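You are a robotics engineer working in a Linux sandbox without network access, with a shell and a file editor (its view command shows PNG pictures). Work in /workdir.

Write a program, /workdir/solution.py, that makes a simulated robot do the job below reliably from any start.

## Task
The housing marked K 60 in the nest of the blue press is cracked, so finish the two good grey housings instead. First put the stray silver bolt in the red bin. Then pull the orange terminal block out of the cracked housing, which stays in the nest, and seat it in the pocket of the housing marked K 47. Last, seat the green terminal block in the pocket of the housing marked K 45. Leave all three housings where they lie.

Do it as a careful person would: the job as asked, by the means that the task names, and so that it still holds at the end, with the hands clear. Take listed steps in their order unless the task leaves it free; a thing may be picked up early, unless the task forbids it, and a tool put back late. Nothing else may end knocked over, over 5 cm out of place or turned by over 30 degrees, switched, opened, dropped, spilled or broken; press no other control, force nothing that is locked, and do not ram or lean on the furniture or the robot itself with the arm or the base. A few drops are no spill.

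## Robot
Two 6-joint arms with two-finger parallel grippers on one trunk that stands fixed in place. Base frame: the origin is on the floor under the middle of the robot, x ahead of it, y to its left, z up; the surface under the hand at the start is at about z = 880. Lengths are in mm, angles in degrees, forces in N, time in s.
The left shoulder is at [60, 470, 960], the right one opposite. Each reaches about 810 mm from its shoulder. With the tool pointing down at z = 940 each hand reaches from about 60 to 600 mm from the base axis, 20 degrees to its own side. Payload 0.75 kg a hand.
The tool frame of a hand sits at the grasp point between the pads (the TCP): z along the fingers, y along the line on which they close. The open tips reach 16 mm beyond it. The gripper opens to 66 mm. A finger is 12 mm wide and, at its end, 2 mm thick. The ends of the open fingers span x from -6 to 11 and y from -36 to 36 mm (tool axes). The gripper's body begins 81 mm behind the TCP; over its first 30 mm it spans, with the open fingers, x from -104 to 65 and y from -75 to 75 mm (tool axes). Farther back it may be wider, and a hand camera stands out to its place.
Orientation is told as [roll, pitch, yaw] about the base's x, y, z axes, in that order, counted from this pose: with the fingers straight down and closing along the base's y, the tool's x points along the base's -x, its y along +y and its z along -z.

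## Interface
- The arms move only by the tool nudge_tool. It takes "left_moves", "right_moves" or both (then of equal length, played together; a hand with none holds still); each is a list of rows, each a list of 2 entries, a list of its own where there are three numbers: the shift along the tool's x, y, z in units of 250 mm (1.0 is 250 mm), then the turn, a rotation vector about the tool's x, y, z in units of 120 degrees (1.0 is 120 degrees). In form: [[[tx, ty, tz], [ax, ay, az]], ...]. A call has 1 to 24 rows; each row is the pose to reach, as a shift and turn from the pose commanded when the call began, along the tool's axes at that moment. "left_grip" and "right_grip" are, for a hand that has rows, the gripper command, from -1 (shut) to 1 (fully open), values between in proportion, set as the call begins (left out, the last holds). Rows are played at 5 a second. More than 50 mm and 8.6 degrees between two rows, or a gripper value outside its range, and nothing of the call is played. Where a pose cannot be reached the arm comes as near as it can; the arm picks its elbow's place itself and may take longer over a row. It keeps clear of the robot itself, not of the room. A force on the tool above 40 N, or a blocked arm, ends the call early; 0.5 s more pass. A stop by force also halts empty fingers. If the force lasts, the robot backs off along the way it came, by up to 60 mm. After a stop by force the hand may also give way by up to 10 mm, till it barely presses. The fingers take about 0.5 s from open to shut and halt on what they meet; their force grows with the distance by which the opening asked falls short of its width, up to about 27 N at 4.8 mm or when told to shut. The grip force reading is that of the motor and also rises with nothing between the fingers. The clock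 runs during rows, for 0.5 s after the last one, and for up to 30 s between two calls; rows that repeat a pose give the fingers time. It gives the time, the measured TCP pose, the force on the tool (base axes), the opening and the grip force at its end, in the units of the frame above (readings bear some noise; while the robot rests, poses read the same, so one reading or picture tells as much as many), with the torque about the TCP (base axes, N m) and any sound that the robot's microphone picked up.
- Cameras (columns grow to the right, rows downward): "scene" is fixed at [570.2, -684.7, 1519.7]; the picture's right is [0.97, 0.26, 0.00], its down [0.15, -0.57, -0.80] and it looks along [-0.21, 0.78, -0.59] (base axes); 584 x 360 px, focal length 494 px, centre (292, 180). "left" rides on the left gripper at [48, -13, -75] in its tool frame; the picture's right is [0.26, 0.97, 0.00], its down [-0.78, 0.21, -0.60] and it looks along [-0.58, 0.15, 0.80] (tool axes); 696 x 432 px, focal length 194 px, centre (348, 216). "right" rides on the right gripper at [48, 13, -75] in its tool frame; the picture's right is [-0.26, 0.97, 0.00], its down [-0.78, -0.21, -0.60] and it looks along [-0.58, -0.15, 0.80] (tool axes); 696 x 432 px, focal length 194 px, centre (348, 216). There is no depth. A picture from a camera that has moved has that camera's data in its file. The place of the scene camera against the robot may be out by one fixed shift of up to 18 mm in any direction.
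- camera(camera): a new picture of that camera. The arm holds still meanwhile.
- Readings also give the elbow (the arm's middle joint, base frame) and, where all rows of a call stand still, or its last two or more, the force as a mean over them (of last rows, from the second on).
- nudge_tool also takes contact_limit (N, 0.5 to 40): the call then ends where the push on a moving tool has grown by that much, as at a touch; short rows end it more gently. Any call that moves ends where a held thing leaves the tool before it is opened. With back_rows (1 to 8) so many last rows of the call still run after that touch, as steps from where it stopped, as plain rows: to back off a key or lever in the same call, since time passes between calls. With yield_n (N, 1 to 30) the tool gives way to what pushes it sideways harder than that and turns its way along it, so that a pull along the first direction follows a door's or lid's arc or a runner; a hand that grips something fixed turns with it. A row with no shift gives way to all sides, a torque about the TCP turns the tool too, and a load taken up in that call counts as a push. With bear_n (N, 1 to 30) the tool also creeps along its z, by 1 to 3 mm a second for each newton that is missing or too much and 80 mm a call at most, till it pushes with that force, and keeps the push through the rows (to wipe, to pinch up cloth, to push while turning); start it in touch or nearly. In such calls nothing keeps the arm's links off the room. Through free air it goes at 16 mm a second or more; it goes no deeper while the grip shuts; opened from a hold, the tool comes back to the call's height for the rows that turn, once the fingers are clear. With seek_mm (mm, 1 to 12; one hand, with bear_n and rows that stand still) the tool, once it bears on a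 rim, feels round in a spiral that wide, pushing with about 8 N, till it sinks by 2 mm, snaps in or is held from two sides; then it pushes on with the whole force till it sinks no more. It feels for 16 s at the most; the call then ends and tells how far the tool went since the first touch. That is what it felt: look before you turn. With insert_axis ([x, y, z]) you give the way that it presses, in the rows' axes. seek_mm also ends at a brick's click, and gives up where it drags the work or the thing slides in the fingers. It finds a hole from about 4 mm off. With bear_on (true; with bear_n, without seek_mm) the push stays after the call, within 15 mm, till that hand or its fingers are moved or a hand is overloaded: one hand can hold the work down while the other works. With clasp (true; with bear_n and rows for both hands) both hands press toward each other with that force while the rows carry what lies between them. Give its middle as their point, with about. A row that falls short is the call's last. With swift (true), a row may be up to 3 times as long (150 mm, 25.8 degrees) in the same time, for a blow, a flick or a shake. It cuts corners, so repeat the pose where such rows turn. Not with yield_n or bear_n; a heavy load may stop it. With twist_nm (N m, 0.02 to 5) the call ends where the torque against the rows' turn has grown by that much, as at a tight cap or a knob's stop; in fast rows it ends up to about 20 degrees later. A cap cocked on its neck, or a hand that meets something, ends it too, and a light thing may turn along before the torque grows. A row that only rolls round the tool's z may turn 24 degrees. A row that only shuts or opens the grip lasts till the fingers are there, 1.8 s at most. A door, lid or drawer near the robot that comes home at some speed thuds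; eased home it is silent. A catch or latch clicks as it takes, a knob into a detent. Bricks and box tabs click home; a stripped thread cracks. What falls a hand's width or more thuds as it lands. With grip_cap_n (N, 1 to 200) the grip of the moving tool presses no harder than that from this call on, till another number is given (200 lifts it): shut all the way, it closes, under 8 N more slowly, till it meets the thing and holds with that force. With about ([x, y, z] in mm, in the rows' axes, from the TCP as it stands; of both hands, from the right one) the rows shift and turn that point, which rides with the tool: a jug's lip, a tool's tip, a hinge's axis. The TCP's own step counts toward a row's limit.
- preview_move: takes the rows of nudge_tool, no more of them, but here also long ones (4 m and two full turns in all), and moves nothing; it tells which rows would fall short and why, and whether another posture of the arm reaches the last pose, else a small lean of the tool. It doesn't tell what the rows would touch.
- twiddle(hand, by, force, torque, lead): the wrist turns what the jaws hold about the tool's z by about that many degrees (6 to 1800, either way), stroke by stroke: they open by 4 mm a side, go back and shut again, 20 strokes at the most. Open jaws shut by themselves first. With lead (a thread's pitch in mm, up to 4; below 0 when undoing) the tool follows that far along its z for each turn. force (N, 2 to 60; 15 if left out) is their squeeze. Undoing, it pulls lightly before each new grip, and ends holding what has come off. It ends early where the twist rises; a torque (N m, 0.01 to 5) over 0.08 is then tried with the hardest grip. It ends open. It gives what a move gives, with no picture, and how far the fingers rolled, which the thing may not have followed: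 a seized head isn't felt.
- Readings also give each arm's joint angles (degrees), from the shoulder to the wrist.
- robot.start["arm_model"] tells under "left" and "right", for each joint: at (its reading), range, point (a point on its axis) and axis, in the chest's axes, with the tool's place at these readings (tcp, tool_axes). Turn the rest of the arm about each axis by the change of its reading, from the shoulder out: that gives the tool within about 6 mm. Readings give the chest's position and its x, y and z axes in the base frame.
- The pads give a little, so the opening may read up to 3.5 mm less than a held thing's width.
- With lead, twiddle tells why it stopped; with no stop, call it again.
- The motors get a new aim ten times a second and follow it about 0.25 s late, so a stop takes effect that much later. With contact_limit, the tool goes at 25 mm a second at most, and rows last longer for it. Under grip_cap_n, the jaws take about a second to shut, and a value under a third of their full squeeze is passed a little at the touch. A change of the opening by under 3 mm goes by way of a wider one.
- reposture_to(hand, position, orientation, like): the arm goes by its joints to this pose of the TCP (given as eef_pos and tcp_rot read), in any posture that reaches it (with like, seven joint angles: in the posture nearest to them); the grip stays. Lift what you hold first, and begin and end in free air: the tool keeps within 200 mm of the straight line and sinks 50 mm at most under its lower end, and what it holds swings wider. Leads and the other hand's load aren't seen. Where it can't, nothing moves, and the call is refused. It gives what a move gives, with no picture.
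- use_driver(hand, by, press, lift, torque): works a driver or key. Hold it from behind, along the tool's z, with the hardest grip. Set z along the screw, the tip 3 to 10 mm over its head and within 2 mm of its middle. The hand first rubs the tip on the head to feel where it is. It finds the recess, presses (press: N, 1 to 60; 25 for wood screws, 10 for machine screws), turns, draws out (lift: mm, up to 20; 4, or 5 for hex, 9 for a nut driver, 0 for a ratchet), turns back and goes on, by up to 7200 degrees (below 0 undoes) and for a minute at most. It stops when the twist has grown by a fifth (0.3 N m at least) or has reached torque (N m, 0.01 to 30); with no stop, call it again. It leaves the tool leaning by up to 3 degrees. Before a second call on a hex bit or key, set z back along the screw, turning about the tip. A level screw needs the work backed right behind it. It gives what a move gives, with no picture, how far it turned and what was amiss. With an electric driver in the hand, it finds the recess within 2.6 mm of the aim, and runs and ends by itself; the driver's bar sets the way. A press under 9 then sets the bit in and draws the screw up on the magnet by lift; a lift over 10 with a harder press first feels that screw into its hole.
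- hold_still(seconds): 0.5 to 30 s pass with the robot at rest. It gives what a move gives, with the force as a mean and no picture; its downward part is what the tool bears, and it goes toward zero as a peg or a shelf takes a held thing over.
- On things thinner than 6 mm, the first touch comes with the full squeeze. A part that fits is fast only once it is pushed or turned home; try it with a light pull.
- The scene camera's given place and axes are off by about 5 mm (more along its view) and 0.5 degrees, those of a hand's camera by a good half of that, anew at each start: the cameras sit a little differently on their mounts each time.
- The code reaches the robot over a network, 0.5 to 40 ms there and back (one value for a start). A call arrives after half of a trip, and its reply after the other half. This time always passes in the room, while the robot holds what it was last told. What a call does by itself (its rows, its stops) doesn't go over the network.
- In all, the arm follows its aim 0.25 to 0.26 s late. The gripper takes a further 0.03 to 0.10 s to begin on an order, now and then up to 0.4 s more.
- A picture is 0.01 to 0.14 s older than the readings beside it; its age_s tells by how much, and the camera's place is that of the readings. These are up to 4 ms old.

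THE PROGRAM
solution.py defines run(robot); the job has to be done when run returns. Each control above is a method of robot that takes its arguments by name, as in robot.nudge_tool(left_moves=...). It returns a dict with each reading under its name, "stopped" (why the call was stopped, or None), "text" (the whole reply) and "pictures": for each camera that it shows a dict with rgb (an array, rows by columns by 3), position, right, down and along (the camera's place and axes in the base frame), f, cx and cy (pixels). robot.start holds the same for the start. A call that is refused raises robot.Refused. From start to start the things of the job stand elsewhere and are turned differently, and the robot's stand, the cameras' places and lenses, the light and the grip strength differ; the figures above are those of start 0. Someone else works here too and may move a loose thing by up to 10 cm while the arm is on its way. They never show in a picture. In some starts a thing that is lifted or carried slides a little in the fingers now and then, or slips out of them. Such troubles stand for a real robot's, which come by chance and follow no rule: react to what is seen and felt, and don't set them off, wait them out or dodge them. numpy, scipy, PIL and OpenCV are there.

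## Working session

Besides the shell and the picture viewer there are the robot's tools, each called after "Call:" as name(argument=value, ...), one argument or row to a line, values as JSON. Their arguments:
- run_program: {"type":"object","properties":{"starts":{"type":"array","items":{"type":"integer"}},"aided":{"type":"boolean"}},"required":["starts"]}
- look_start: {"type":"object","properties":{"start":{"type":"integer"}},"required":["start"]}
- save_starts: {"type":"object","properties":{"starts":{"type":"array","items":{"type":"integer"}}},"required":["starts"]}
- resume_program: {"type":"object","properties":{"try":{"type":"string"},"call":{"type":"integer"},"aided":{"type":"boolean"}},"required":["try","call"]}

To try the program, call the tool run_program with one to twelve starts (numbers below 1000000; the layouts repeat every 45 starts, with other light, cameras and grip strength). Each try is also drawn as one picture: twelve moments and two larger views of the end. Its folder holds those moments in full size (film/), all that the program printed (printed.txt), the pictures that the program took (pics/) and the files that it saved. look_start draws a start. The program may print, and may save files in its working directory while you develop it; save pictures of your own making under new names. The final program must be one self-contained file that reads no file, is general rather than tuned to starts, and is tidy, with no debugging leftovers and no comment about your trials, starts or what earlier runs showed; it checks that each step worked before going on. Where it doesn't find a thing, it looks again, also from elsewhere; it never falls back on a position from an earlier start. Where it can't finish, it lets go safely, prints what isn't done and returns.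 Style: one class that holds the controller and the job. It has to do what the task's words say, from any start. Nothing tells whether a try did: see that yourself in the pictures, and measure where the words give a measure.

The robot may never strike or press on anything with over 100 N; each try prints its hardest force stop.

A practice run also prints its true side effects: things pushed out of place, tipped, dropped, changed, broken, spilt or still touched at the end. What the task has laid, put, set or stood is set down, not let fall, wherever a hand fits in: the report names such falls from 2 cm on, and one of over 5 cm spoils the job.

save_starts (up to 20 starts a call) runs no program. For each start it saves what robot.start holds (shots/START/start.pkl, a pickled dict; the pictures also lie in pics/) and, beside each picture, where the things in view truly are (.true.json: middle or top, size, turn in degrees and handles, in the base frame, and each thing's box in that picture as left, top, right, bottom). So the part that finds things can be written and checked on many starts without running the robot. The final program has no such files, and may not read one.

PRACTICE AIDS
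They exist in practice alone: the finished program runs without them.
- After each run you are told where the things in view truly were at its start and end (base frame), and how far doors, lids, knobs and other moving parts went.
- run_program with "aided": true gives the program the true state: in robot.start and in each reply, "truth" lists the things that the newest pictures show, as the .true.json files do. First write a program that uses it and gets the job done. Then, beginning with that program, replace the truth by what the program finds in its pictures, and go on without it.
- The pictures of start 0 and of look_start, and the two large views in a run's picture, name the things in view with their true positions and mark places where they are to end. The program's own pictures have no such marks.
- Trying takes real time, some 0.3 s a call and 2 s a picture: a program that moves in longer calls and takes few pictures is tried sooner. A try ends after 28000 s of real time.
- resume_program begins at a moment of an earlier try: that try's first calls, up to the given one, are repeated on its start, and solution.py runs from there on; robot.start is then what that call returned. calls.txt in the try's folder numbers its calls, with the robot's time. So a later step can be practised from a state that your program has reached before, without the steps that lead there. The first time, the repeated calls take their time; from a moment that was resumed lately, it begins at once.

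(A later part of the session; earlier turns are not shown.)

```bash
                              4 + set_down_costs(inverse(grasps)).min(axis=1))

        if in_nest:
            self.pick(colour, lambda block: block_grasps(block, (0, 4, -4), 8.5), sequel, self.see_nest, (colour, NEST))
        else:
            self.pick(colour, lambda block: block_grasps(block, (0, 10, -10, 22, -22), 10), sequel,
                      lambda view: self.see_block(view, colour), (colour,))

    def set_down(self, near):
        """Puts what the hand holds on a free part of the bench, within easy reach of a shoulder."""
        spots = combinations(range(270, 640, 25), range(-450, 451, 25), [BENCH + 10]).T
        gaps = np.minimum(self.clearance(spots, ["bench"]), self.inland(spots) - 15)
        spot_costs = (np.linalg.norm(spots - self.tool()[:3, 3], axis=1) / 150 + np.maximum(75 - gaps, 0) / 12
                      + np.maximum(np.linalg.norm(spots - near, axis=1) - 470, 0) / 40)
        tilt_costs = set_down_costs(self.held.pose)
        spot, heading, tilt = np.int32(combinations(np.flatnonzero(gaps > 40), range(0, 360, 15), np.argsort(tilt_costs)[:3]))
        tools = lowered_onto(pointing(spots[spot], heading, SET_DOWN_TILTS[tilt]), self.load(), BENCH)
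        joints = arm_joints(self.shoulder[self.hand], tools)
        effort = np.abs(joints - arm_joints(self.shoulder[self.hand], self.tool())).max(axis=1) / 150
        costs = np.where(joint_room(joints) > 5, spot_costs[spot] + tilt_costs[tilt] + effort, np.inf)
        likely = np.argsort(costs)[:600]
        costs = costs[likely] + self.strain(self.hand, tools[likely], self.opening() + 14)
        if np.isinf(costs.min()):
            raise RuntimeError("no free place on the bench")
        goal = tools[likely[costs.argmin()]]
        self.travel(self.above(self.hand, goal, 40))
        self.lay_down(goal)

    def misfit(self, housing, reach=0):
        """The held block's shift and turn from its seat, in the housing's axes."""
        view = self.look()
        if not (self.see_held_block(view) and self.see_housing(view, housing, reach)):
            raise RuntimeError(f"{housing}: block and pocket are not both in sight")
        return twist_between(SEATED, inverse(self.things[housing]) @ self.tool() @ self.held.pose)

    def insert(self, housing):
        def over_seat(height):
            return self.things[housing] @ raised(SEATED, height) @ inverse(self.held.pose)

        for _ in range(3):
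            before = self.things[housing]
            self.travel(self.above(self.hand, over_seat(0), 55))
            self.misfit(housing, 130)
            if gap_between(before, self.things[housing])[0] < 20:
                break
        self.move(over_seat(28))
        self.misfit(housing, 15)
        for _ in range(4):
            for _ in range(6):
                self.move(over_seat(POCKET_DEPTH + 4), 6)
                miss = self.misfit(housing)
                if np.abs(miss[:2]).max() < 0.7 and np.abs(miss[3:]).max() < 1.2:
                    break
            for height in (POCKET_DEPTH - 3, POCKET_DEPTH - 6):
                self.press(over_seat(height))
                miss = self.misfit(housing)
            if miss[2] < POCKET_DEPTH - 2:
                break
        else:
            raise RuntimeError(f"{housing}: the block does not enter the pocket")
        for beyond in (0, 3, 6, 9):
            self.press(over_seat(-beyond))
            if self.misfit(housing)[2] < 1.2:
                break
        self.release(6)
        self.move(raised(self.tool(), 20), 7)
        self.rise(30)

    def is_seated(self, view, colour, housing):
        if not self.see_housing(view, housing, 120):
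            return False
        seat = self.things[housing]
        fit = fit_edges(view, seat, SEATED_EDGES, (6, 4, 3, 2, 2), (1, 1, 4, 3, 3, 2), COLOURS[colour][3])
        miss = twist_between(seat, fit.pose)
        return fit.share > 0.55 and np.abs(miss[:3]).max() < 2.2 and np.abs(miss[3:]).max() < 5

    # -------------------------------------------------------------------------------- steps

    def bolt_is_binned(self):
        return distance_from(self.things["bolt"][:3, 3] + 10 * UP, self.things["bin"], [BIN_BOX]) < -6

    def bin_bolt(self):
        if not self.held:
            self.find_stray_bolt()
            if self.bolt_is_binned():
                return True
            self.pick("bolt", bolt_grasps, lambda hand, grasps: 0, self.see_bolt, ("bolt",))
            self.rise(self.HOVER)
        for _ in range(3):
            before, goal = self.things["bin"], self.place_in_bin()
            self.travel(self.above(self.hand, goal, self.HOVER + 15))
            if not self.see_bin(self.look()) and (frame := find_bin(self.look_at_scene())) is not None:
                self.things["bin"] = frame
            if gap_between(before, self.things["bin"])[0] < 25:
                break
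        goal = self.place_in_bin()
        self.travel(self.above(self.hand, goal, self.HOVER))
        self.lay_down(goal)
        lie, shine = refine_bolt([self.look()], bolt_lie(self.things["bolt"]), np.array([10, 10, 3, 15, 10]))
        self.things["bolt"] = bolt_pose(lie)
        return shine > 0.4 and self.bolt_is_binned()

    def place_in_bin(self):
        x, y, heading, tilt = combinations((0, 20, -20, 40, -40), (0, 20, -20, 40, -40), range(0, 360, 30), range(-30, 46, 15))
        tools = lowered_onto(self.things["bin"] @ pointing(np.c_[x, y, 0 * x], heading, tilt), self.load(), BENCH + BIN_FLOOR + 2)
        bolts = tools @ self.held.pose
        turning = np.abs(tools - self.tool())[:, :3, :3].max(axis=(1, 2))
        costs = (self.strain(self.hand, tools, self.opening() + 14) + (x * x + y * y) / 1000
                 + (bolts[:, 2, 3] - BENCH) / 6 + turning)
        if np.isinf(costs.min()):
            raise RuntimeError("the bin is out of reach")
        return tools[costs.argmin()]

    def pull_orange(self):
        if "orange" not in self.things or gap_between(self.things["orange"], self.things[NEST] @ SEATED)[0] > 5:
            return True
        for view in self.look_around(self.things[NEST][:3, 3] - 60 * self.things[NEST][:3, 1], 3):
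            if self.see_nest(view):
                self.see_bin(view)
                break
        self.pick_block("orange", "K 47", in_nest=True)
        self.move(raised(self.tool(), 22), 4)
        self.rise(12)
        view = self.look()
        self.see_held_block(view)
        fit = fit_housing(view, self.things[NEST], NEST_EDGES)
        self.note = (fit.share, fit.count, twist_between(self.things[NEST], fit.pose))
        return True

    def seat(self, colour, housing):
        """Takes the block one stage nearer to its seat, and tells whether it is seated."""
        if not self.held:
            if gap_between(self.things[colour], self.things[housing])[0] < 10:
                if any(self.is_seated(view, colour, housing) for view in self.look_around(self.things[housing][:3, 3], 2)):
                    return True
            self.find_loose_block(colour)
            self.pick_block(colour, housing)
            self.rise(30)
            self.see_held_block(self.look())
        if self.seating_costs(self.hand, inverse(self.held.pose)[None], housing)[0] > 9:
            self.set_down(min(self.shoulder.values(), key=lambda at: np.linalg.norm(at - self.things[housing][:3, 3])))
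            return False
        self.insert(housing)
        return self.is_seated(self.look(), colour, housing)

    def return_bin(self):
        for share in (1, 0.8, 0.6):
            if np.linalg.norm(self.bin_shift) > 20 and self.bin_can_slide(-share * self.bin_shift):
                self.slide_bin(-share * self.bin_shift)
        return np.linalg.norm(self.bin_shift) < 40

    def attempt(self, step, tries):
        for _ in range(tries):
            try:
                if step():
                    return True
            except (RuntimeError, self.robot.Refused) as setback:
                print("Setback:", setback)
                with suppress(RuntimeError):
                    if self.hand and self.tool()[2, 3] < BENCH + 110:
                        self.rise(35)
        return False

    def clear_hands(self):
        if self.held:
            self.set_down(self.shoulder[self.hand])
        self.park()
        return True

    def run(self):
        steps = [("finding the things on the bench", self.survey, 2),
                 ("putting the bolt in the red bin", self.bin_bolt, 8),
                 ("pulling the orange block out of K 60", self.pull_orange, 6),
                 ("seating the orange block in K 47", lambda: self.seat("orange", "K 47"), 12),
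                 ("seating the green block in K 45", lambda: self.seat("green", "K 45"), 12)]
        while steps and self.attempt(*steps[0][1:]):
            steps.pop(0)
        if self.held:
            self.attempt(self.clear_hands, 3)
        for step in (("sliding the bin back", self.return_bin, 3), ("clearing the hands", self.clear_hands, 3)):
            if not self.attempt(*step[1:]):
                steps.append(step)
        print("Not done: " + "; ".join(step[0] for step in steps) if steps else "The job is done.")


def run(robot):
    Job(robot).run()
E
python - <<'E'
s=open('p3.py').read()
s=s.replace('''def lattice(''','''def swing_between(shoulder, start, end):
    """Poses between two others, as the joints turn evenly and the height changes evenly."""
    count = 2 + int(np.abs(np.diff(arm_joints(shoulder, np.array([start, end])), axis=0) * (3, 3, 2, 1.2, 1.2, 1.2)).max() / 8)
    tools = arm_links(shoulder, np.linspace(arm_joints(shoulder, start), arm_joints(shoulder, end), count))[2]
    tools[:, 2, 3] = np.linspace(start[2, 3], end[2, 3], count)
    return tools[1:-1]


def sparing_shoulder(shoulder, joints):
    """A short path done by the other joints alone, since the shoulder sticks the most."""
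    tools = arm_links(shoulder, joints[0] + np.vstack([np.zeros(6), 0.01 * np.eye(6)]))[2]
    effects = np.array([twist_between(tools[0], tool) for tool in tools[1:]]) * (1, 1, 1, 0.3, 0.3, 0.3)
    stand_in = np.insert(np.linalg.lstsq(np.delete(effects, 1, axis=0).T, effects[1], rcond=None)[0], 1, -1)
    return joints + np.outer(joints[:, 1] - joints[0, 1], stand_in)


def lattice(''')
open('p3.py','w').write(s)
s=open('p2.py').read()
s=s.replace("def housing_guesses(view, low, high, z, count):","def housing_guesses(view, low, high, count):").replace("    scale, radius = 2.0, 96.0\n","    scale, radius, z = 2.0, 96.0, BENCH + RIM_HEIGHT\n")
s=s.replace('''def read_label(''','''def find_housings(view):
    """The poses of the loose housings that a view shows."""
    found = []
    for guess in housing_guesses(view, (220, -520), (700, 480), 8):
        fit = fit_housing(view, guess)
        frame = level(*on_plane(view, project(view, fit.pose[:3, 3]), BENCH + RIM_HEIGHT), yaw_of(fit.pose))
        if fit.marks > 45 and all(gap_between(frame, other)[0] > 40 for other in found):
            found.append(frame)
    return found


def read_label(''')
s=s.replace('''    fit.score = fit.share + fit.cover + fit.marks / 60
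''','''    fit.score = fit.share + fit.cover + fit.marks / 60
    fit.sure = fit.share > 0.55 and fit.cover > 0.75
''')
s=s.replace('''def bolt_axes(''','''def find_block(view, colour, blob):
    """The best fit of a block to a patch of its colour, whichever side it lies on."""
    fits = []
    for top in resting_axes():
        guesses = [level(*blob.place, yaw) @ pose(axes=top) for yaw in range(0, 360, 20)]
        fits.append(match_block(view, colour, blob.mask, guesses, (10, 10, 10, 4, 4, 20)))
    return max(fits, key=lambda fit: fit.score)


def block_place(view, colour):
    """Roughly where a block of a colour lies on the bench, or None."""
    blobs = [blob for blob in colour_blobs(view, colour, BENCH + 14) if on_bench(blob.place) and 12 < blob.width < 55]
    return blobs[0].place if blobs else None


def bolt_axes(''')
open('p2.py','w').write(s)
s=open('p1.py').read().replace("from functools","from contextlib import suppress\nfrom functools"); open('p1.py','w').write(s)
E
cat > trace.py <<'E'
"""Dev-only tracing of Job methods."""
import job,numpy as np,time,pickle,functools,traceback
from job import *
np.set_printoptions(suppress=True,linewidth=250,precision=1)
def fmt(x):
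    if isinstance(x,np.ndarray):
        if x.shape==(4,4): return '<%.0f %.0f %.1f y%.0f t%.0f>'%(*x[:3,3],yaw_of(x),angle_between(x[:3,2],UP))
        return str(x) if x.size<9 else 'arr'
    if isinstance(x,(float,np.floating)): return '%.2f'%x
    if isinstance(x,SimpleNamespace): return '' if hasattr(x,'rgb') or hasattr(x,'poses') else '{'+' '.join(k+'='+fmt(v) for k,v in vars(x).items() if k not in('doubt','mask'))+'}'
    if isinstance(x,(tuple,list)): return '('+','.join(map(fmt,x[:6]))+')'
    return '' if callable(x) else str(x)
class Log:
    def __init__(s,r): s.r=r; s.start=r.start; s.Refused=r.Refused; s.log=[('start',{},r.start)]
    def __getattr__(s,n):
        def f(**kw):
            o=getattr(s.r,n)(**kw); s.log.append((n,kw,o))
            if n=='camera': o['snap']=pickle.dumps({k:v for k,v in vars(s.job).items() if k not in('robot','state')})
            extra=[l for l in o['text'].split('\n') if not l.startswith(('left_','right_','chest','time_s','taken','left joints','right joints','stops so far'))]
            if extra: say('!!',n,[e[:230] for e in extra])
            return o
        return f
depth=0; R=None; out=None
def say(*a): print('%3d'%(len(R.log)-1) if R else '',' '*depth,*a,file=out,flush=True)
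def wrap(owner,name,mode):
    f=getattr(owner,name)
    @functools.wraps(f)
    def g(*a,**k):
        global depth
        args=' '.join(filter(None,map(fmt,a[1:] if owner is Job else a)))
        if mode=='in': say('>',name,args,'t=%.0f'%a[0].state['time_s']); depth+=1
        try: o=f(*a,**k)
        except RuntimeError as e:
            if not hasattr(e,'told'): e.told=1; say('XX',name,e)
            raise
        finally:
            if mode=='in': depth-=1
        if mode=='out': say(name,args if owner is Job else '','->',fmt(o))
        if mode=='mv': J=a[0]; say(name,args,'err',twist_between(a[1],J.tool())[:3],'q',arm_joints(J.shoulder[J.hand],J.reading(J.hand)).round().astype(int),'bias',J.bias[J.hand][2:5])
        if mode=='see': J=a[0]; n={'see_nest':NEST,'see_bolt':'bolt','see_bin':'bin'}.get(name) or (a[2] if len(a)>2 else None); say(name,o,fmt(J.things[n]) if n else twist_between(np.eye(4),J.held.pose),LAST)
        return o
    setattr(owner,name,g)
LAST=''
_fe=job.fit_edges
def fe(*a,**k):
    global LAST
    o=_fe(*a,**k); LAST='[%.2f %d %d]'%(o.share,o.count,o.marks); return o
job.fit_edges=fe
for n in 'survey bin_bolt pull_orange seat return_bin pick slide_bin set_down insert lay_down find_stray_bolt find_loose_block park release'.split(): wrap(Job,n,'in')
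for n in 'best_grasp misfit is_seated name_housing make_room'.split(): wrap(Job,n,'out')
for n in 'move travel'.split(): wrap(Job,n,'mv')
for n in 'see_nest see_bolt see_bin see_block see_housing see_held_block'.split(): wrap(Job,n,'see')
for n in 'find_bolt find_block'.split(): wrap(job,n,'out')
def run(robot):
    global R,out
    out=open('trace.txt','w'); R=Log(robot); J=R.job=Job(R); t0=time.process_time()
    try: J.run()
    except Exception: traceback.print_exc(file=out); raise
    finally:
        say('cpu %.0f'%(time.process_time()-t0),getattr(J,'note','')); 
        for n,kw,o in R.log[1:]:
            for p in o.get('pictures',{}).values(): p['rgb']=cv2.imencode('.png',p['rgb'])[1]
        pickle.dump(R.log,open('log.pkl','wb'))
E
mv trace.py tracer.py; sh build.sh; cat > ../solution.py <<'E'
import sys; sys.path.insert(0,'/workdir/dev')
from tracer import run
E
python -c "import tracer"; df -h /workdir | tail -1; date
```

```text
/dev/vda        252G  2.1G   80G   3% /
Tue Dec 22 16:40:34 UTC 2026
```

Call:
run_program(
  starts=[8],
  aided=true,
)

```text
start 8: the program crashed; ended at 59 s after 25 calls; force stops 0; side effects: none; picture: runs/012_start8/film.png
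truly, at the start (base frame, mm): bolt middle [424.0, -210.0, 899.0], turned -118.0 degrees; red reject bin middle [355.0, -64.0, 920.0], turned 144.0 degrees; terminal block middle [658.0, -78.0, 931.0], turned -90.0 degrees; K 47 pocket top [418.0, -259.0, 888.0], turned -90.0 degrees; terminal block middle [524.0, 159.0, 893.0], turned 9.0 degrees; K 45 pocket top [375.0, 171.0, 888.0], turned -55.0 degrees; switch housing middle [397.0, 160.0, 892.0], turned -55.0 degrees; switch housing middle [430.0, -281.0, 892.0], turned -90.0 degrees; press lever middle [679.0, -82.0, 1196.0], turned to -0.0 degrees (shut 0.0, open 70.0); press ram middle [684.0, -127.0, 1074.0], slid to -0.0 (shut -1.0, open 52.0)
truly, at the end (base frame, mm): bolt middle [424.0, -210.0, 899.0], turned -118.0 degrees; red reject bin middle [355.0, -64.0, 920.0], turned 144.0 degrees; terminal block middle [658.0, -78.0, 931.0], turned -90.0 degrees; K 47 pocket top [418.0, -259.0, 888.0], turned -90.0 degrees; terminal block middle [524.0, 159.0, 893.0], turned 9.0 degrees; K 45 pocket top [375.0, 171.0, 888.0], turned -55.0 degrees; switch housing middle [430.0, -281.0, 892.0], turned -90.0 degrees; marking die middle [684.0, -127.0, 987.0], slid to -0.0 (shut 0.0, open 11.0); press ram middle [684.0, -127.0, 1074.0], slid to -0.0 (shut -1.0, open 52.0); cracked housing middle [670.0, -100.0, 922.0], turned -90.0 degrees; press lever middle [679.0, -82.0, 1196.0], turned to -0.0 degrees (shut 0.0, open 70.0); test fixture clamp spindle middle [638.0, -548.0, 1044.0], slid to 0.0 (shut 0.0, open 8.0); test fixture tilting table middle [693.0, -537.0, 1010.0], turned to 0.0 degrees (shut 0.0, open 65.0); switch housing middle [397.0, 160.0, 892.0], turned -55.0 degrees
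truly, parts that move: press lever turns from 0 (shut) to 70 (open) degrees: -0 at the start, -0 to -0 on the way, -0 at the end; press ram slides from -1 (shut) to 52 (open) mm: -0 at the start, -0 to -0 on the way, -0 at the end; test fixture clamp turns from 90 (shut) to 0 (open) degrees: 0 at the start, 0 to 0 on the way, 0 at the end; test fixture tilting table turns from 0 (shut) to 65 (open) degrees: 0 at the start, 0 to 0 on the way, 0 at the end; marking die slides from 0 (shut) to 11 (open) mm: -0 at the start, -0 to -0 on the way, -0 at the end; test fixture clamp spindle slides from 0 (shut) to 8 (open) mm: 0 at the start, 0 to 0 on the way, 0 at the end
Traceback (most recent call last):
  File "/workdir/dev/tracer.py", line 57, in run
    try: J.run()
         ~~~~~^^
  File "/workdir/dev/job.py", line 1613, in run
    while steps and self.attempt(*steps[0][1:]):
                    ~~~~~~~~~~~~^^^^^^^^^^^^^^^
  File "/workdir/dev/job.py", line 1592, in attempt
    if step():
       ~~~~^^
  File "/workdir/dev/tracer.py", line 32, in g
    try: o=f(*a,**k)
           ~^^^^^^^^
  File "/workdir/dev/job.py", line 1524, in bin_bolt
    self.pick("bolt", bolt_grasps, lambda hand, grasps: 0, self.see_bolt, ("bolt",))
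    ~~~~~~~~~^^^^^^^^^^^^^^^^^^^^^^^^^^^^^^^^^^^^^^^^^^^^^^^^^^^^^^^^^^^^^^^^^^^^^^^
  File "/workdir/dev/tracer.py", line 32, in g
    try: o=f(*a,**k)
           ~^^^^^^^^
  File "/workdir/dev/job.py", line 1341, in pick
    grasp = self.best_grasp(name, grasps, sequel, skip)
  File "/workdir/dev/tracer.py", line 32, in g
    try: o=f(*a,**k)
           ~^^^^^^^^
  File "/workdir/dev/job.py", line 1077, in best_grasp
    costs = grasps.costs + self.strain(hand, tools, grasps.openings, skip)
                           ~~~~~~~~~~~^^^^^^^^^^^^^^^^^^^^^^^^^^^^^^^^^^^^
  File "/workdir/dev/job.py", line 1056, in strain
    joints = arm_joints(self.shoulder[hand], stages)
  File "/workdir/dev/job.py", line 787, in arm_joints
    hand = about("y", -lean - bend) @ about("z", -waist) @ tool[..., :3, :3]
           ~~~~~^^^^^^^^^^^^^^^^^^^
  File "/workdir/dev/job.py", line 767, in about
    return spin(np.multiply.outer(angles, np.eye(3)["xyz".index(axis)]))
  File "/workdir/dev/job.py", line 25, in spin
    return Rotation.from_rotvec(np.asarray(vector, float), degrees=True).as_matrix()
           ~~~~~~~~~~~~~~~~~~~~^^^^^^^^^^^^^^^^^^^^^^^^^^^^^^^^^^^^^^^^^
  File "scipy/spatial/transform/_rotation.pyx", line 1280, in scipy.spatial.transform._rotation.Rotation.from_rotvec
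ValueError: Expected `rot_vec` to have shape (3,) or (N, 3), got (4, 980, 3)
```

```bash
cd /workdir; ls dev runs; cat dev/p1.py
```

```text
dev:
__pycache__
ba.py
ba_b.pkl
ba_b.py
ba_b2.pkl
ba_b2.py
ba_f.py
ba_h.pkl
ba_h.py
ba_h2.pkl
ba_h2.py
base.py
build.sh
crop.py
harness.py
job.py
p1.py
p2.py
p3.py
p4.py
plot.py
replay.py
sheet.py
t1.py
t2.py
t3.py
t4.py
t5.py
t6.py
t7.py
t8.py
t_scene.py
tracer.py
vis.py

runs:
003_start3
004_start3
005_start26
006_start1
007_start8
008_start17
009_start17
010_start3
011_start0
011_start11
011_start12
011_start15
011_start21
011_start23
011_start26
011_start6
012_start8
"""Finish two switch housings: bolt into the bin, orange block into K 47, green block into K 45.

Poses are 4 x 4 matrices, lengths are in mm and angles in degrees. The arms' own readings are
only good to a centimetre, so every grasp and insertion is steered by the hand's camera, which
fits edge models of the parts to its pictures.
"""
from contextlib import suppress
from functools import lru_cache
from itertools import product
from types import SimpleNamespace

import cv2
import numpy as np
from scipy.optimize import minimize
from scipy.spatial.transform import Rotation

HANDS = ("left", "right")
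BENCH = 880.0
UP = np.array([0.0, 0.0, 1.0])


# ---------------------------------------------------------------------------------- geometry

def spin(vector):
    return Rotation.from_rotvec(np.asarray(vector, float), degrees=True).as_matrix()


def turn_of(matrix):
    return Rotation.from_matrix(matrix).as_rotvec(degrees=True)


def pose(place=(0, 0, 0), axes=np.eye(3)):
    """A pose, or a stack of poses where a stack of places or of axes is given."""
    result = np.zeros(np.broadcast_shapes(np.shape(place)[:-1], np.shape(axes)[:-2]) + (4, 4))
    result[..., :3, :3], result[..., :3, 3], result[..., 3, 3] = axes, place, 1
    return result


def level(x, y, z, yaw=0.0):
    return pose((x, y, z), spin((0, 0, yaw)))


def inverse(frame):
    return np.linalg.inv(frame)


def apply(frame, points):
    """Points moved by a pose, or by each of a stack of poses."""
    place = frame[:3, 3] if frame.ndim == 2 else frame[..., None, :3, 3]
    return np.asarray(points, float) @ np.swapaxes(frame[..., :3, :3], -1, -2) + place


def shifted(frame, by):
    return pose(by) @ frame


def raised(frame, by):
    return shifted(frame, by * UP)


def nudged(frame, twist):
    """The frame shifted by twist[:3] and turned about its own origin by twist[3:]."""
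    return pose(frame[..., :3, 3] + twist[..., :3], spin(twist[..., 3:]) @ frame[..., :3, :3])


def twist_between(start, end):
    return np.r_[end[:3, 3] - start[:3, 3], turn_of(end[:3, :3] @ start[:3, :3].T)]


def gap_between(start, end):
    """Distance and angle between two poses."""
    twist = twist_between(start, end)
    return np.linalg.norm(twist[:3]), np.linalg.norm(twist[3:])


def line_between(start, end, step, turn=8.0):
    """Poses from just after start up to end, at most step mm and turn degrees apart."""
    distance, angle = gap_between(start, end)
    count = max(1, int(np.ceil(max(distance / step, angle / turn))))
    return nudged(start, np.outer(np.arange(1, count + 1) / count, twist_between(start, end)))


def yaw_of(frame):
    return np.degrees(np.arctan2(frame[1, 0], frame[0, 0]))


def angle_between(a, b):
    return np.degrees(np.arctan2(np.linalg.norm(np.cross(a, b)), np.dot(a, b)))


def unit(vectors):
    vectors = np.asarray(vectors, float)
    return vectors / np.maximum(np.linalg.norm(vectors, axis=-1, keepdims=True), 1e-9)


def corners(low, high):
    return np.array(list(product(*zip(low, high))), float)


# ------------------------------------------------------------------------ shapes of the parts
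#
# Housing: origin in the middle of the pocket's rim, x toward the label, y along the cable channel.
# Block: origin in its middle, z toward the screws; it fits when its axes are the housing's.
# Bolt: origin in the middle of its thread, x along it.
# Bin: origin in the middle of its underside.
# Press, test fixture and bench: in the frame of the housing that lies in the press's nest.

RIM_HEIGHT, NEST_RIM_HEIGHT, POCKET_DEPTH, LABEL_HEIGHT = 20.0, 50.0, 12.0, 4.3
POCKET = [(-19.5, 14.5), (-19.5, -14.5), (19.5, -14.5), (19.5, 7.93), (12.93, 14.5)]
HOUSING_OUTLINE = [(-32, 51), (-32, -12), (-17, -27), (76, -27), (76, 51)]
HOUSING_HOLES = [(-25.85, 17.0), (-25.85, -3.0), (12.0, -20.8)]
HOUSING_BOXES = [((-32, -14, -20), (77, 52, 0)), ((-26, -21, -20), (77, 52, 0)), ((-19, -28, -20), (77, 52, 0)),
                 ((24, -24, 0), (74, 48, 4.3)), ((-16, 32, 0), (16, 42, 4))]
LETTER_K = [[(33.65, 5.9), (33.65, -5.4)], [(36.0, 0.1), (41.3, 5.9)], [(36.9, 0.5), (41.7, -5.4)]]
DIGITS = {"4": [[(54.45, 5.9), (54.45, -5.4)], [(48.3, -2.3), (56.7, -2.3)],
                [(49.0, -1.7), (54.0, 5.9)]],
          "5": [[(65, 5.1), (59.5, 5.1), (59.2, 0.5), (62, 1.5), (64.5, 0), (65, -2), (64, -4.2),
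                 (61.7, -4.9), (59.3, -4), (58.6, -2.8)]],
          "7": [[(58.3, 5.1), (65, 5.1), (62.3, 0), (61, -5.4)]]}

BLOCK_HALF = np.array([18.5, 13.3, 12.9])
BLOCK_OUTLINE = [(-18.5, -13.25), (18.5, -13.25), (18.5, 7.05), (12.2, 13.35), (-18.5, 13.35)]
BLOCK_CORNERS = np.array([(x, y, z) for x, y in BLOCK_OUTLINE for z in (-12.9, 12.9)])
TERMINALS = (-12, -4, 4, 12)
SEATED = level(0, 0, BLOCK_HALF[2] - POCKET_DEPTH)

BOLT_BOX = ((-30, -7, -7), (30, 7, 7))
BIN_HEIGHT, BIN_FLOOR = 80.0, 3.0
BIN_BOX = ((-95, -95, 0), (95, 95, 80))
BIN_BOXES = [((-95, -95, 0), (-91, 95, 80)), ((91, -95, 0), (95, 95, 80)), ((-95, -95, 0), (95, -91, 80)),
             ((-95, 91, 0), (95, 95, 80)), ((-95, -95, 0), (95, 95, 3))]

PRESS_BLUE = [((-60, -56, -50), (108, 182, -28)), ((20, 2, 122), (78, 162, 198))]
PRESS_BOXES = PRESS_BLUE + [
    ((-45, -40, -28), (89, 64, -12)),      # nest
    ((35, 12, 50), (63, 40, 240)),         # ram
    ((27, 110, -28), (71, 154, 220)),      # column
    ((-8, 30, 150), (20, 72, 240)),        # lever's hub
    ((-10, -26, 240), (18, 42, 380)),      # lever
    ((205, -60, -50), (600, 160, -36)),    # test fixture's plate
    ((225, -42, -36), (600, 160, 150))]    # test fixture
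BENCH_TOP = ((-363, -428, -999), (900, 400, 999))

NEST = "K 60"
HOUSINGS = ("K 47", "K 45")
SOLIDS = {"bin": BIN_BOXES, "bolt": [BOLT_BOX], "press": PRESS_BOXES, NEST: HOUSING_BOXES,
          **dict.fromkeys(HOUSINGS, HOUSING_BOXES), **dict.fromkeys(("orange", "green"), [(-BLOCK_HALF, BLOCK_HALF)])}

# Kinds of edge samples: darker on the left, any contrast, gold on the left, a coloured outline.
DARK, ANY, GOLD, OUTLINE = range(4)


def edge(start, end, count, kind, face=UP, other_face=(0, 0, 0)):
    """Samples along an edge, which shows where just one of its two faces does."""
    start, end = np.array(start, float), np.array(end, float)
    return [np.r_[start + (end - start) * (i + 1) / (count + 1), unit(end - start), face,
                  other_face, kind] for i in range(count)]


def edge_line(points, z, spacing, kind):
    return [sample for a, b in zip(points, points[1:]) for sample in
            edge((*a, z), (*b, z), max(1, int(np.linalg.norm(np.subtract(a, b)) / spacing)), kind)]


def edge_ring(x, y, z, radius):
    return [np.r_[x + radius * np.cos(a), y + radius * np.sin(a), z, -np.sin(a), np.cos(a), 0, UP,
                  0, 0, 0, DARK] for a in np.linspace(0, 2 * np.pi, 10, endpoint=False)]


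def edge_prism(outline, bottom, tops, spacing):
    """The outline edges of an upright prism whose corners reach the given heights."""
    outline = np.array(outline, float)
    sides = np.roll(outline, -1, axis=0) - outline
    faces = np.c_[unit(sides)[:, ::-1] * (1, -1), np.zeros(len(sides))]
    samples = []
    for i, (a, b) in enumerate(zip(outline, outline + sides)):
        count = int(np.linalg.norm(b - a) / spacing)
        samples += edge((*a, tops[i]), (*b, tops[(i + 1) % len(tops)]), count, OUTLINE, UP, faces[i])
        samples += edge((*a, bottom), (*b, bottom), count, OUTLINE, faces[i], -UP)
        samples += edge((*a, bottom), (*a, tops[i]), int((tops[i] - bottom) / spacing), OUTLINE,
                        faces[i - 1], faces[i])
    return samples


def housing_edges(cracked):
    samples = edge_line([(-4.5, 14.5)] + POCKET + [(4.5, 14.5)], 0, 2, DARK)
    for near, far in ((14.5, 31), (44, 51)):
        samples += edge_line([(4.5, near), (4.5, far)], 0, 2, DARK)
        samples += edge_line([(-4.5, far), (-4.5, near)], 0, 2, DARK)
    samples += edge_line([(4.5, 32.3), (-4.5, 32.3)], 1.9, 2.5, DARK)
    samples += edge_line([(-4.5, 41.9), (4.5, 41.9)], 1.9, 2.5, DARK)
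    for x, y in HOUSING_HOLES:
        samples += edge_ring(x, y, 0, 3.4)
    for x in TERMINALS:
        strip = [(x - 1.2, -9.75), (x + 1.2, -9.75), (x + 1.2, 9.75), (x - 1.2, 9.75)]
        samples += edge_line(strip + strip[:1], -11.45, 3.8, GOLD)
    for line in ([(-32, 47), (-32, -12), (-17, -27), (70, -27)], [(70, 51), (6, 51)],
                 [(-6, 51), (-28, 51)]):
        samples += edge_line(line, 0, 3.5, ANY)
    label = [(29.1, -17.95), (29.1, 7.95), (69.05, 7.95), (69.05, -17.95)]
    samples += edge_line(label + label[:1], LABEL_HEIGHT, 3, DARK)
    for a, b in map(np.array, LETTER_K + ([] if cracked else DIGITS["4"][:2])):
        side = unit(b - a)[::-1] * (0.95, -0.95)
        samples += edge_line([a + side, b + side], LABEL_HEIGHT, 2.5, DARK)
        samples += edge_line([b - side, a - side], LABEL_HEIGHT, 2.5, DARK)
    return np.array(samples)


def block_edges():
    top = BLOCK_HALF[2]
    samples = [s for s in edge_prism(BLOCK_OUTLINE, -top, [top] * 5, 2.5)
               if s[1] > -5.7 or s[2] < top - 2.5]
    samples += edge((-18.5, -13, top - 3), (18.5, -13, top - 3), 6, OUTLINE, UP, (0, -1, 0))
    for x in TERMINALS:
        samples += edge_ring(x, 3.27, top, 3.08)
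        samples += edge_line([(x + 3, -5.67), (x - 3, -5.67)], top, 2, DARK)
        wire_hole = [(x - 2.4, 8.3), (x - 2.4, 2.6), (x + 2.4, 2.6), (x + 2.4, 8.3)]
        for (xa, za), (xb, zb) in zip(wire_hole, wire_hole[1:]):
            samples += edge((xa, -13.1, za), (xb, -13.1, zb), 2, DARK, (0, -1, -0.3))
    return np.array(samples)


def finger_edges(opening):
    samples = []
    for side in (1, -1):
        for a, b, count in (((-18.2, 4.17, -34), (-1.58, 0, 15.85), 16),
                            ((-1.58, 0, 15.85), (8.0, 0, 15.85), 4),
                            ((8.0, 1.41, 15.85), (16.7, 16.92, -24), 16)):
            ends = (np.array([a, b]) + (0, opening / 2, 0)) * (1, side, 1)
            samples += edge(*ends[::-side], count, DARK, (1, 0, 0))
    return np.array(samples)


def nest_edges():
    """The edges of the housing in the nest that its block cannot hide, with those of its sides."""
    samples = [s for s in housing_edges(cracked=True) if abs(s[0]) > 21 or s[1] < -16]
    for start, end in (((25, -23, 4), (72, -23, 4)), ((25, -23, 0), (72, -23, 0)),
                       ((-17, -27, -11.5), (68, -27, -11.5))):
        samples += edge(start, end, 12, ANY, (0, -1, 0))
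    return np.array(samples)


HOUSING_EDGES, NEST_EDGES, BLOCK_EDGES = housing_edges(cracked=False), nest_edges(), block_edges()
SEATED_EDGES = BLOCK_EDGES[BLOCK_EDGES[:, 2] > 1] + np.eye(13)[2] * SEATED[2, 3]
BIN_EDGES = np.array(edge_prism([(-91, -95), (91, -95), (95, -91), (95, 91), (91, 95), (-91, 95),
                                 (-95, 91), (-95, -91)], 0, [BIN_HEIGHT] * 8, 5))

# A finger's cross sections: z, the span in x, and the span in y beyond half the opening.
FINGER = np.array([(16, -2, 8, 0, 2), (-24, -15, 20, 3, 17), (-45, -21, 27, 4, 23),
                   (-58, -22, 34, 4, 25), (-72, -20, 24, 2, 25)], float)
```

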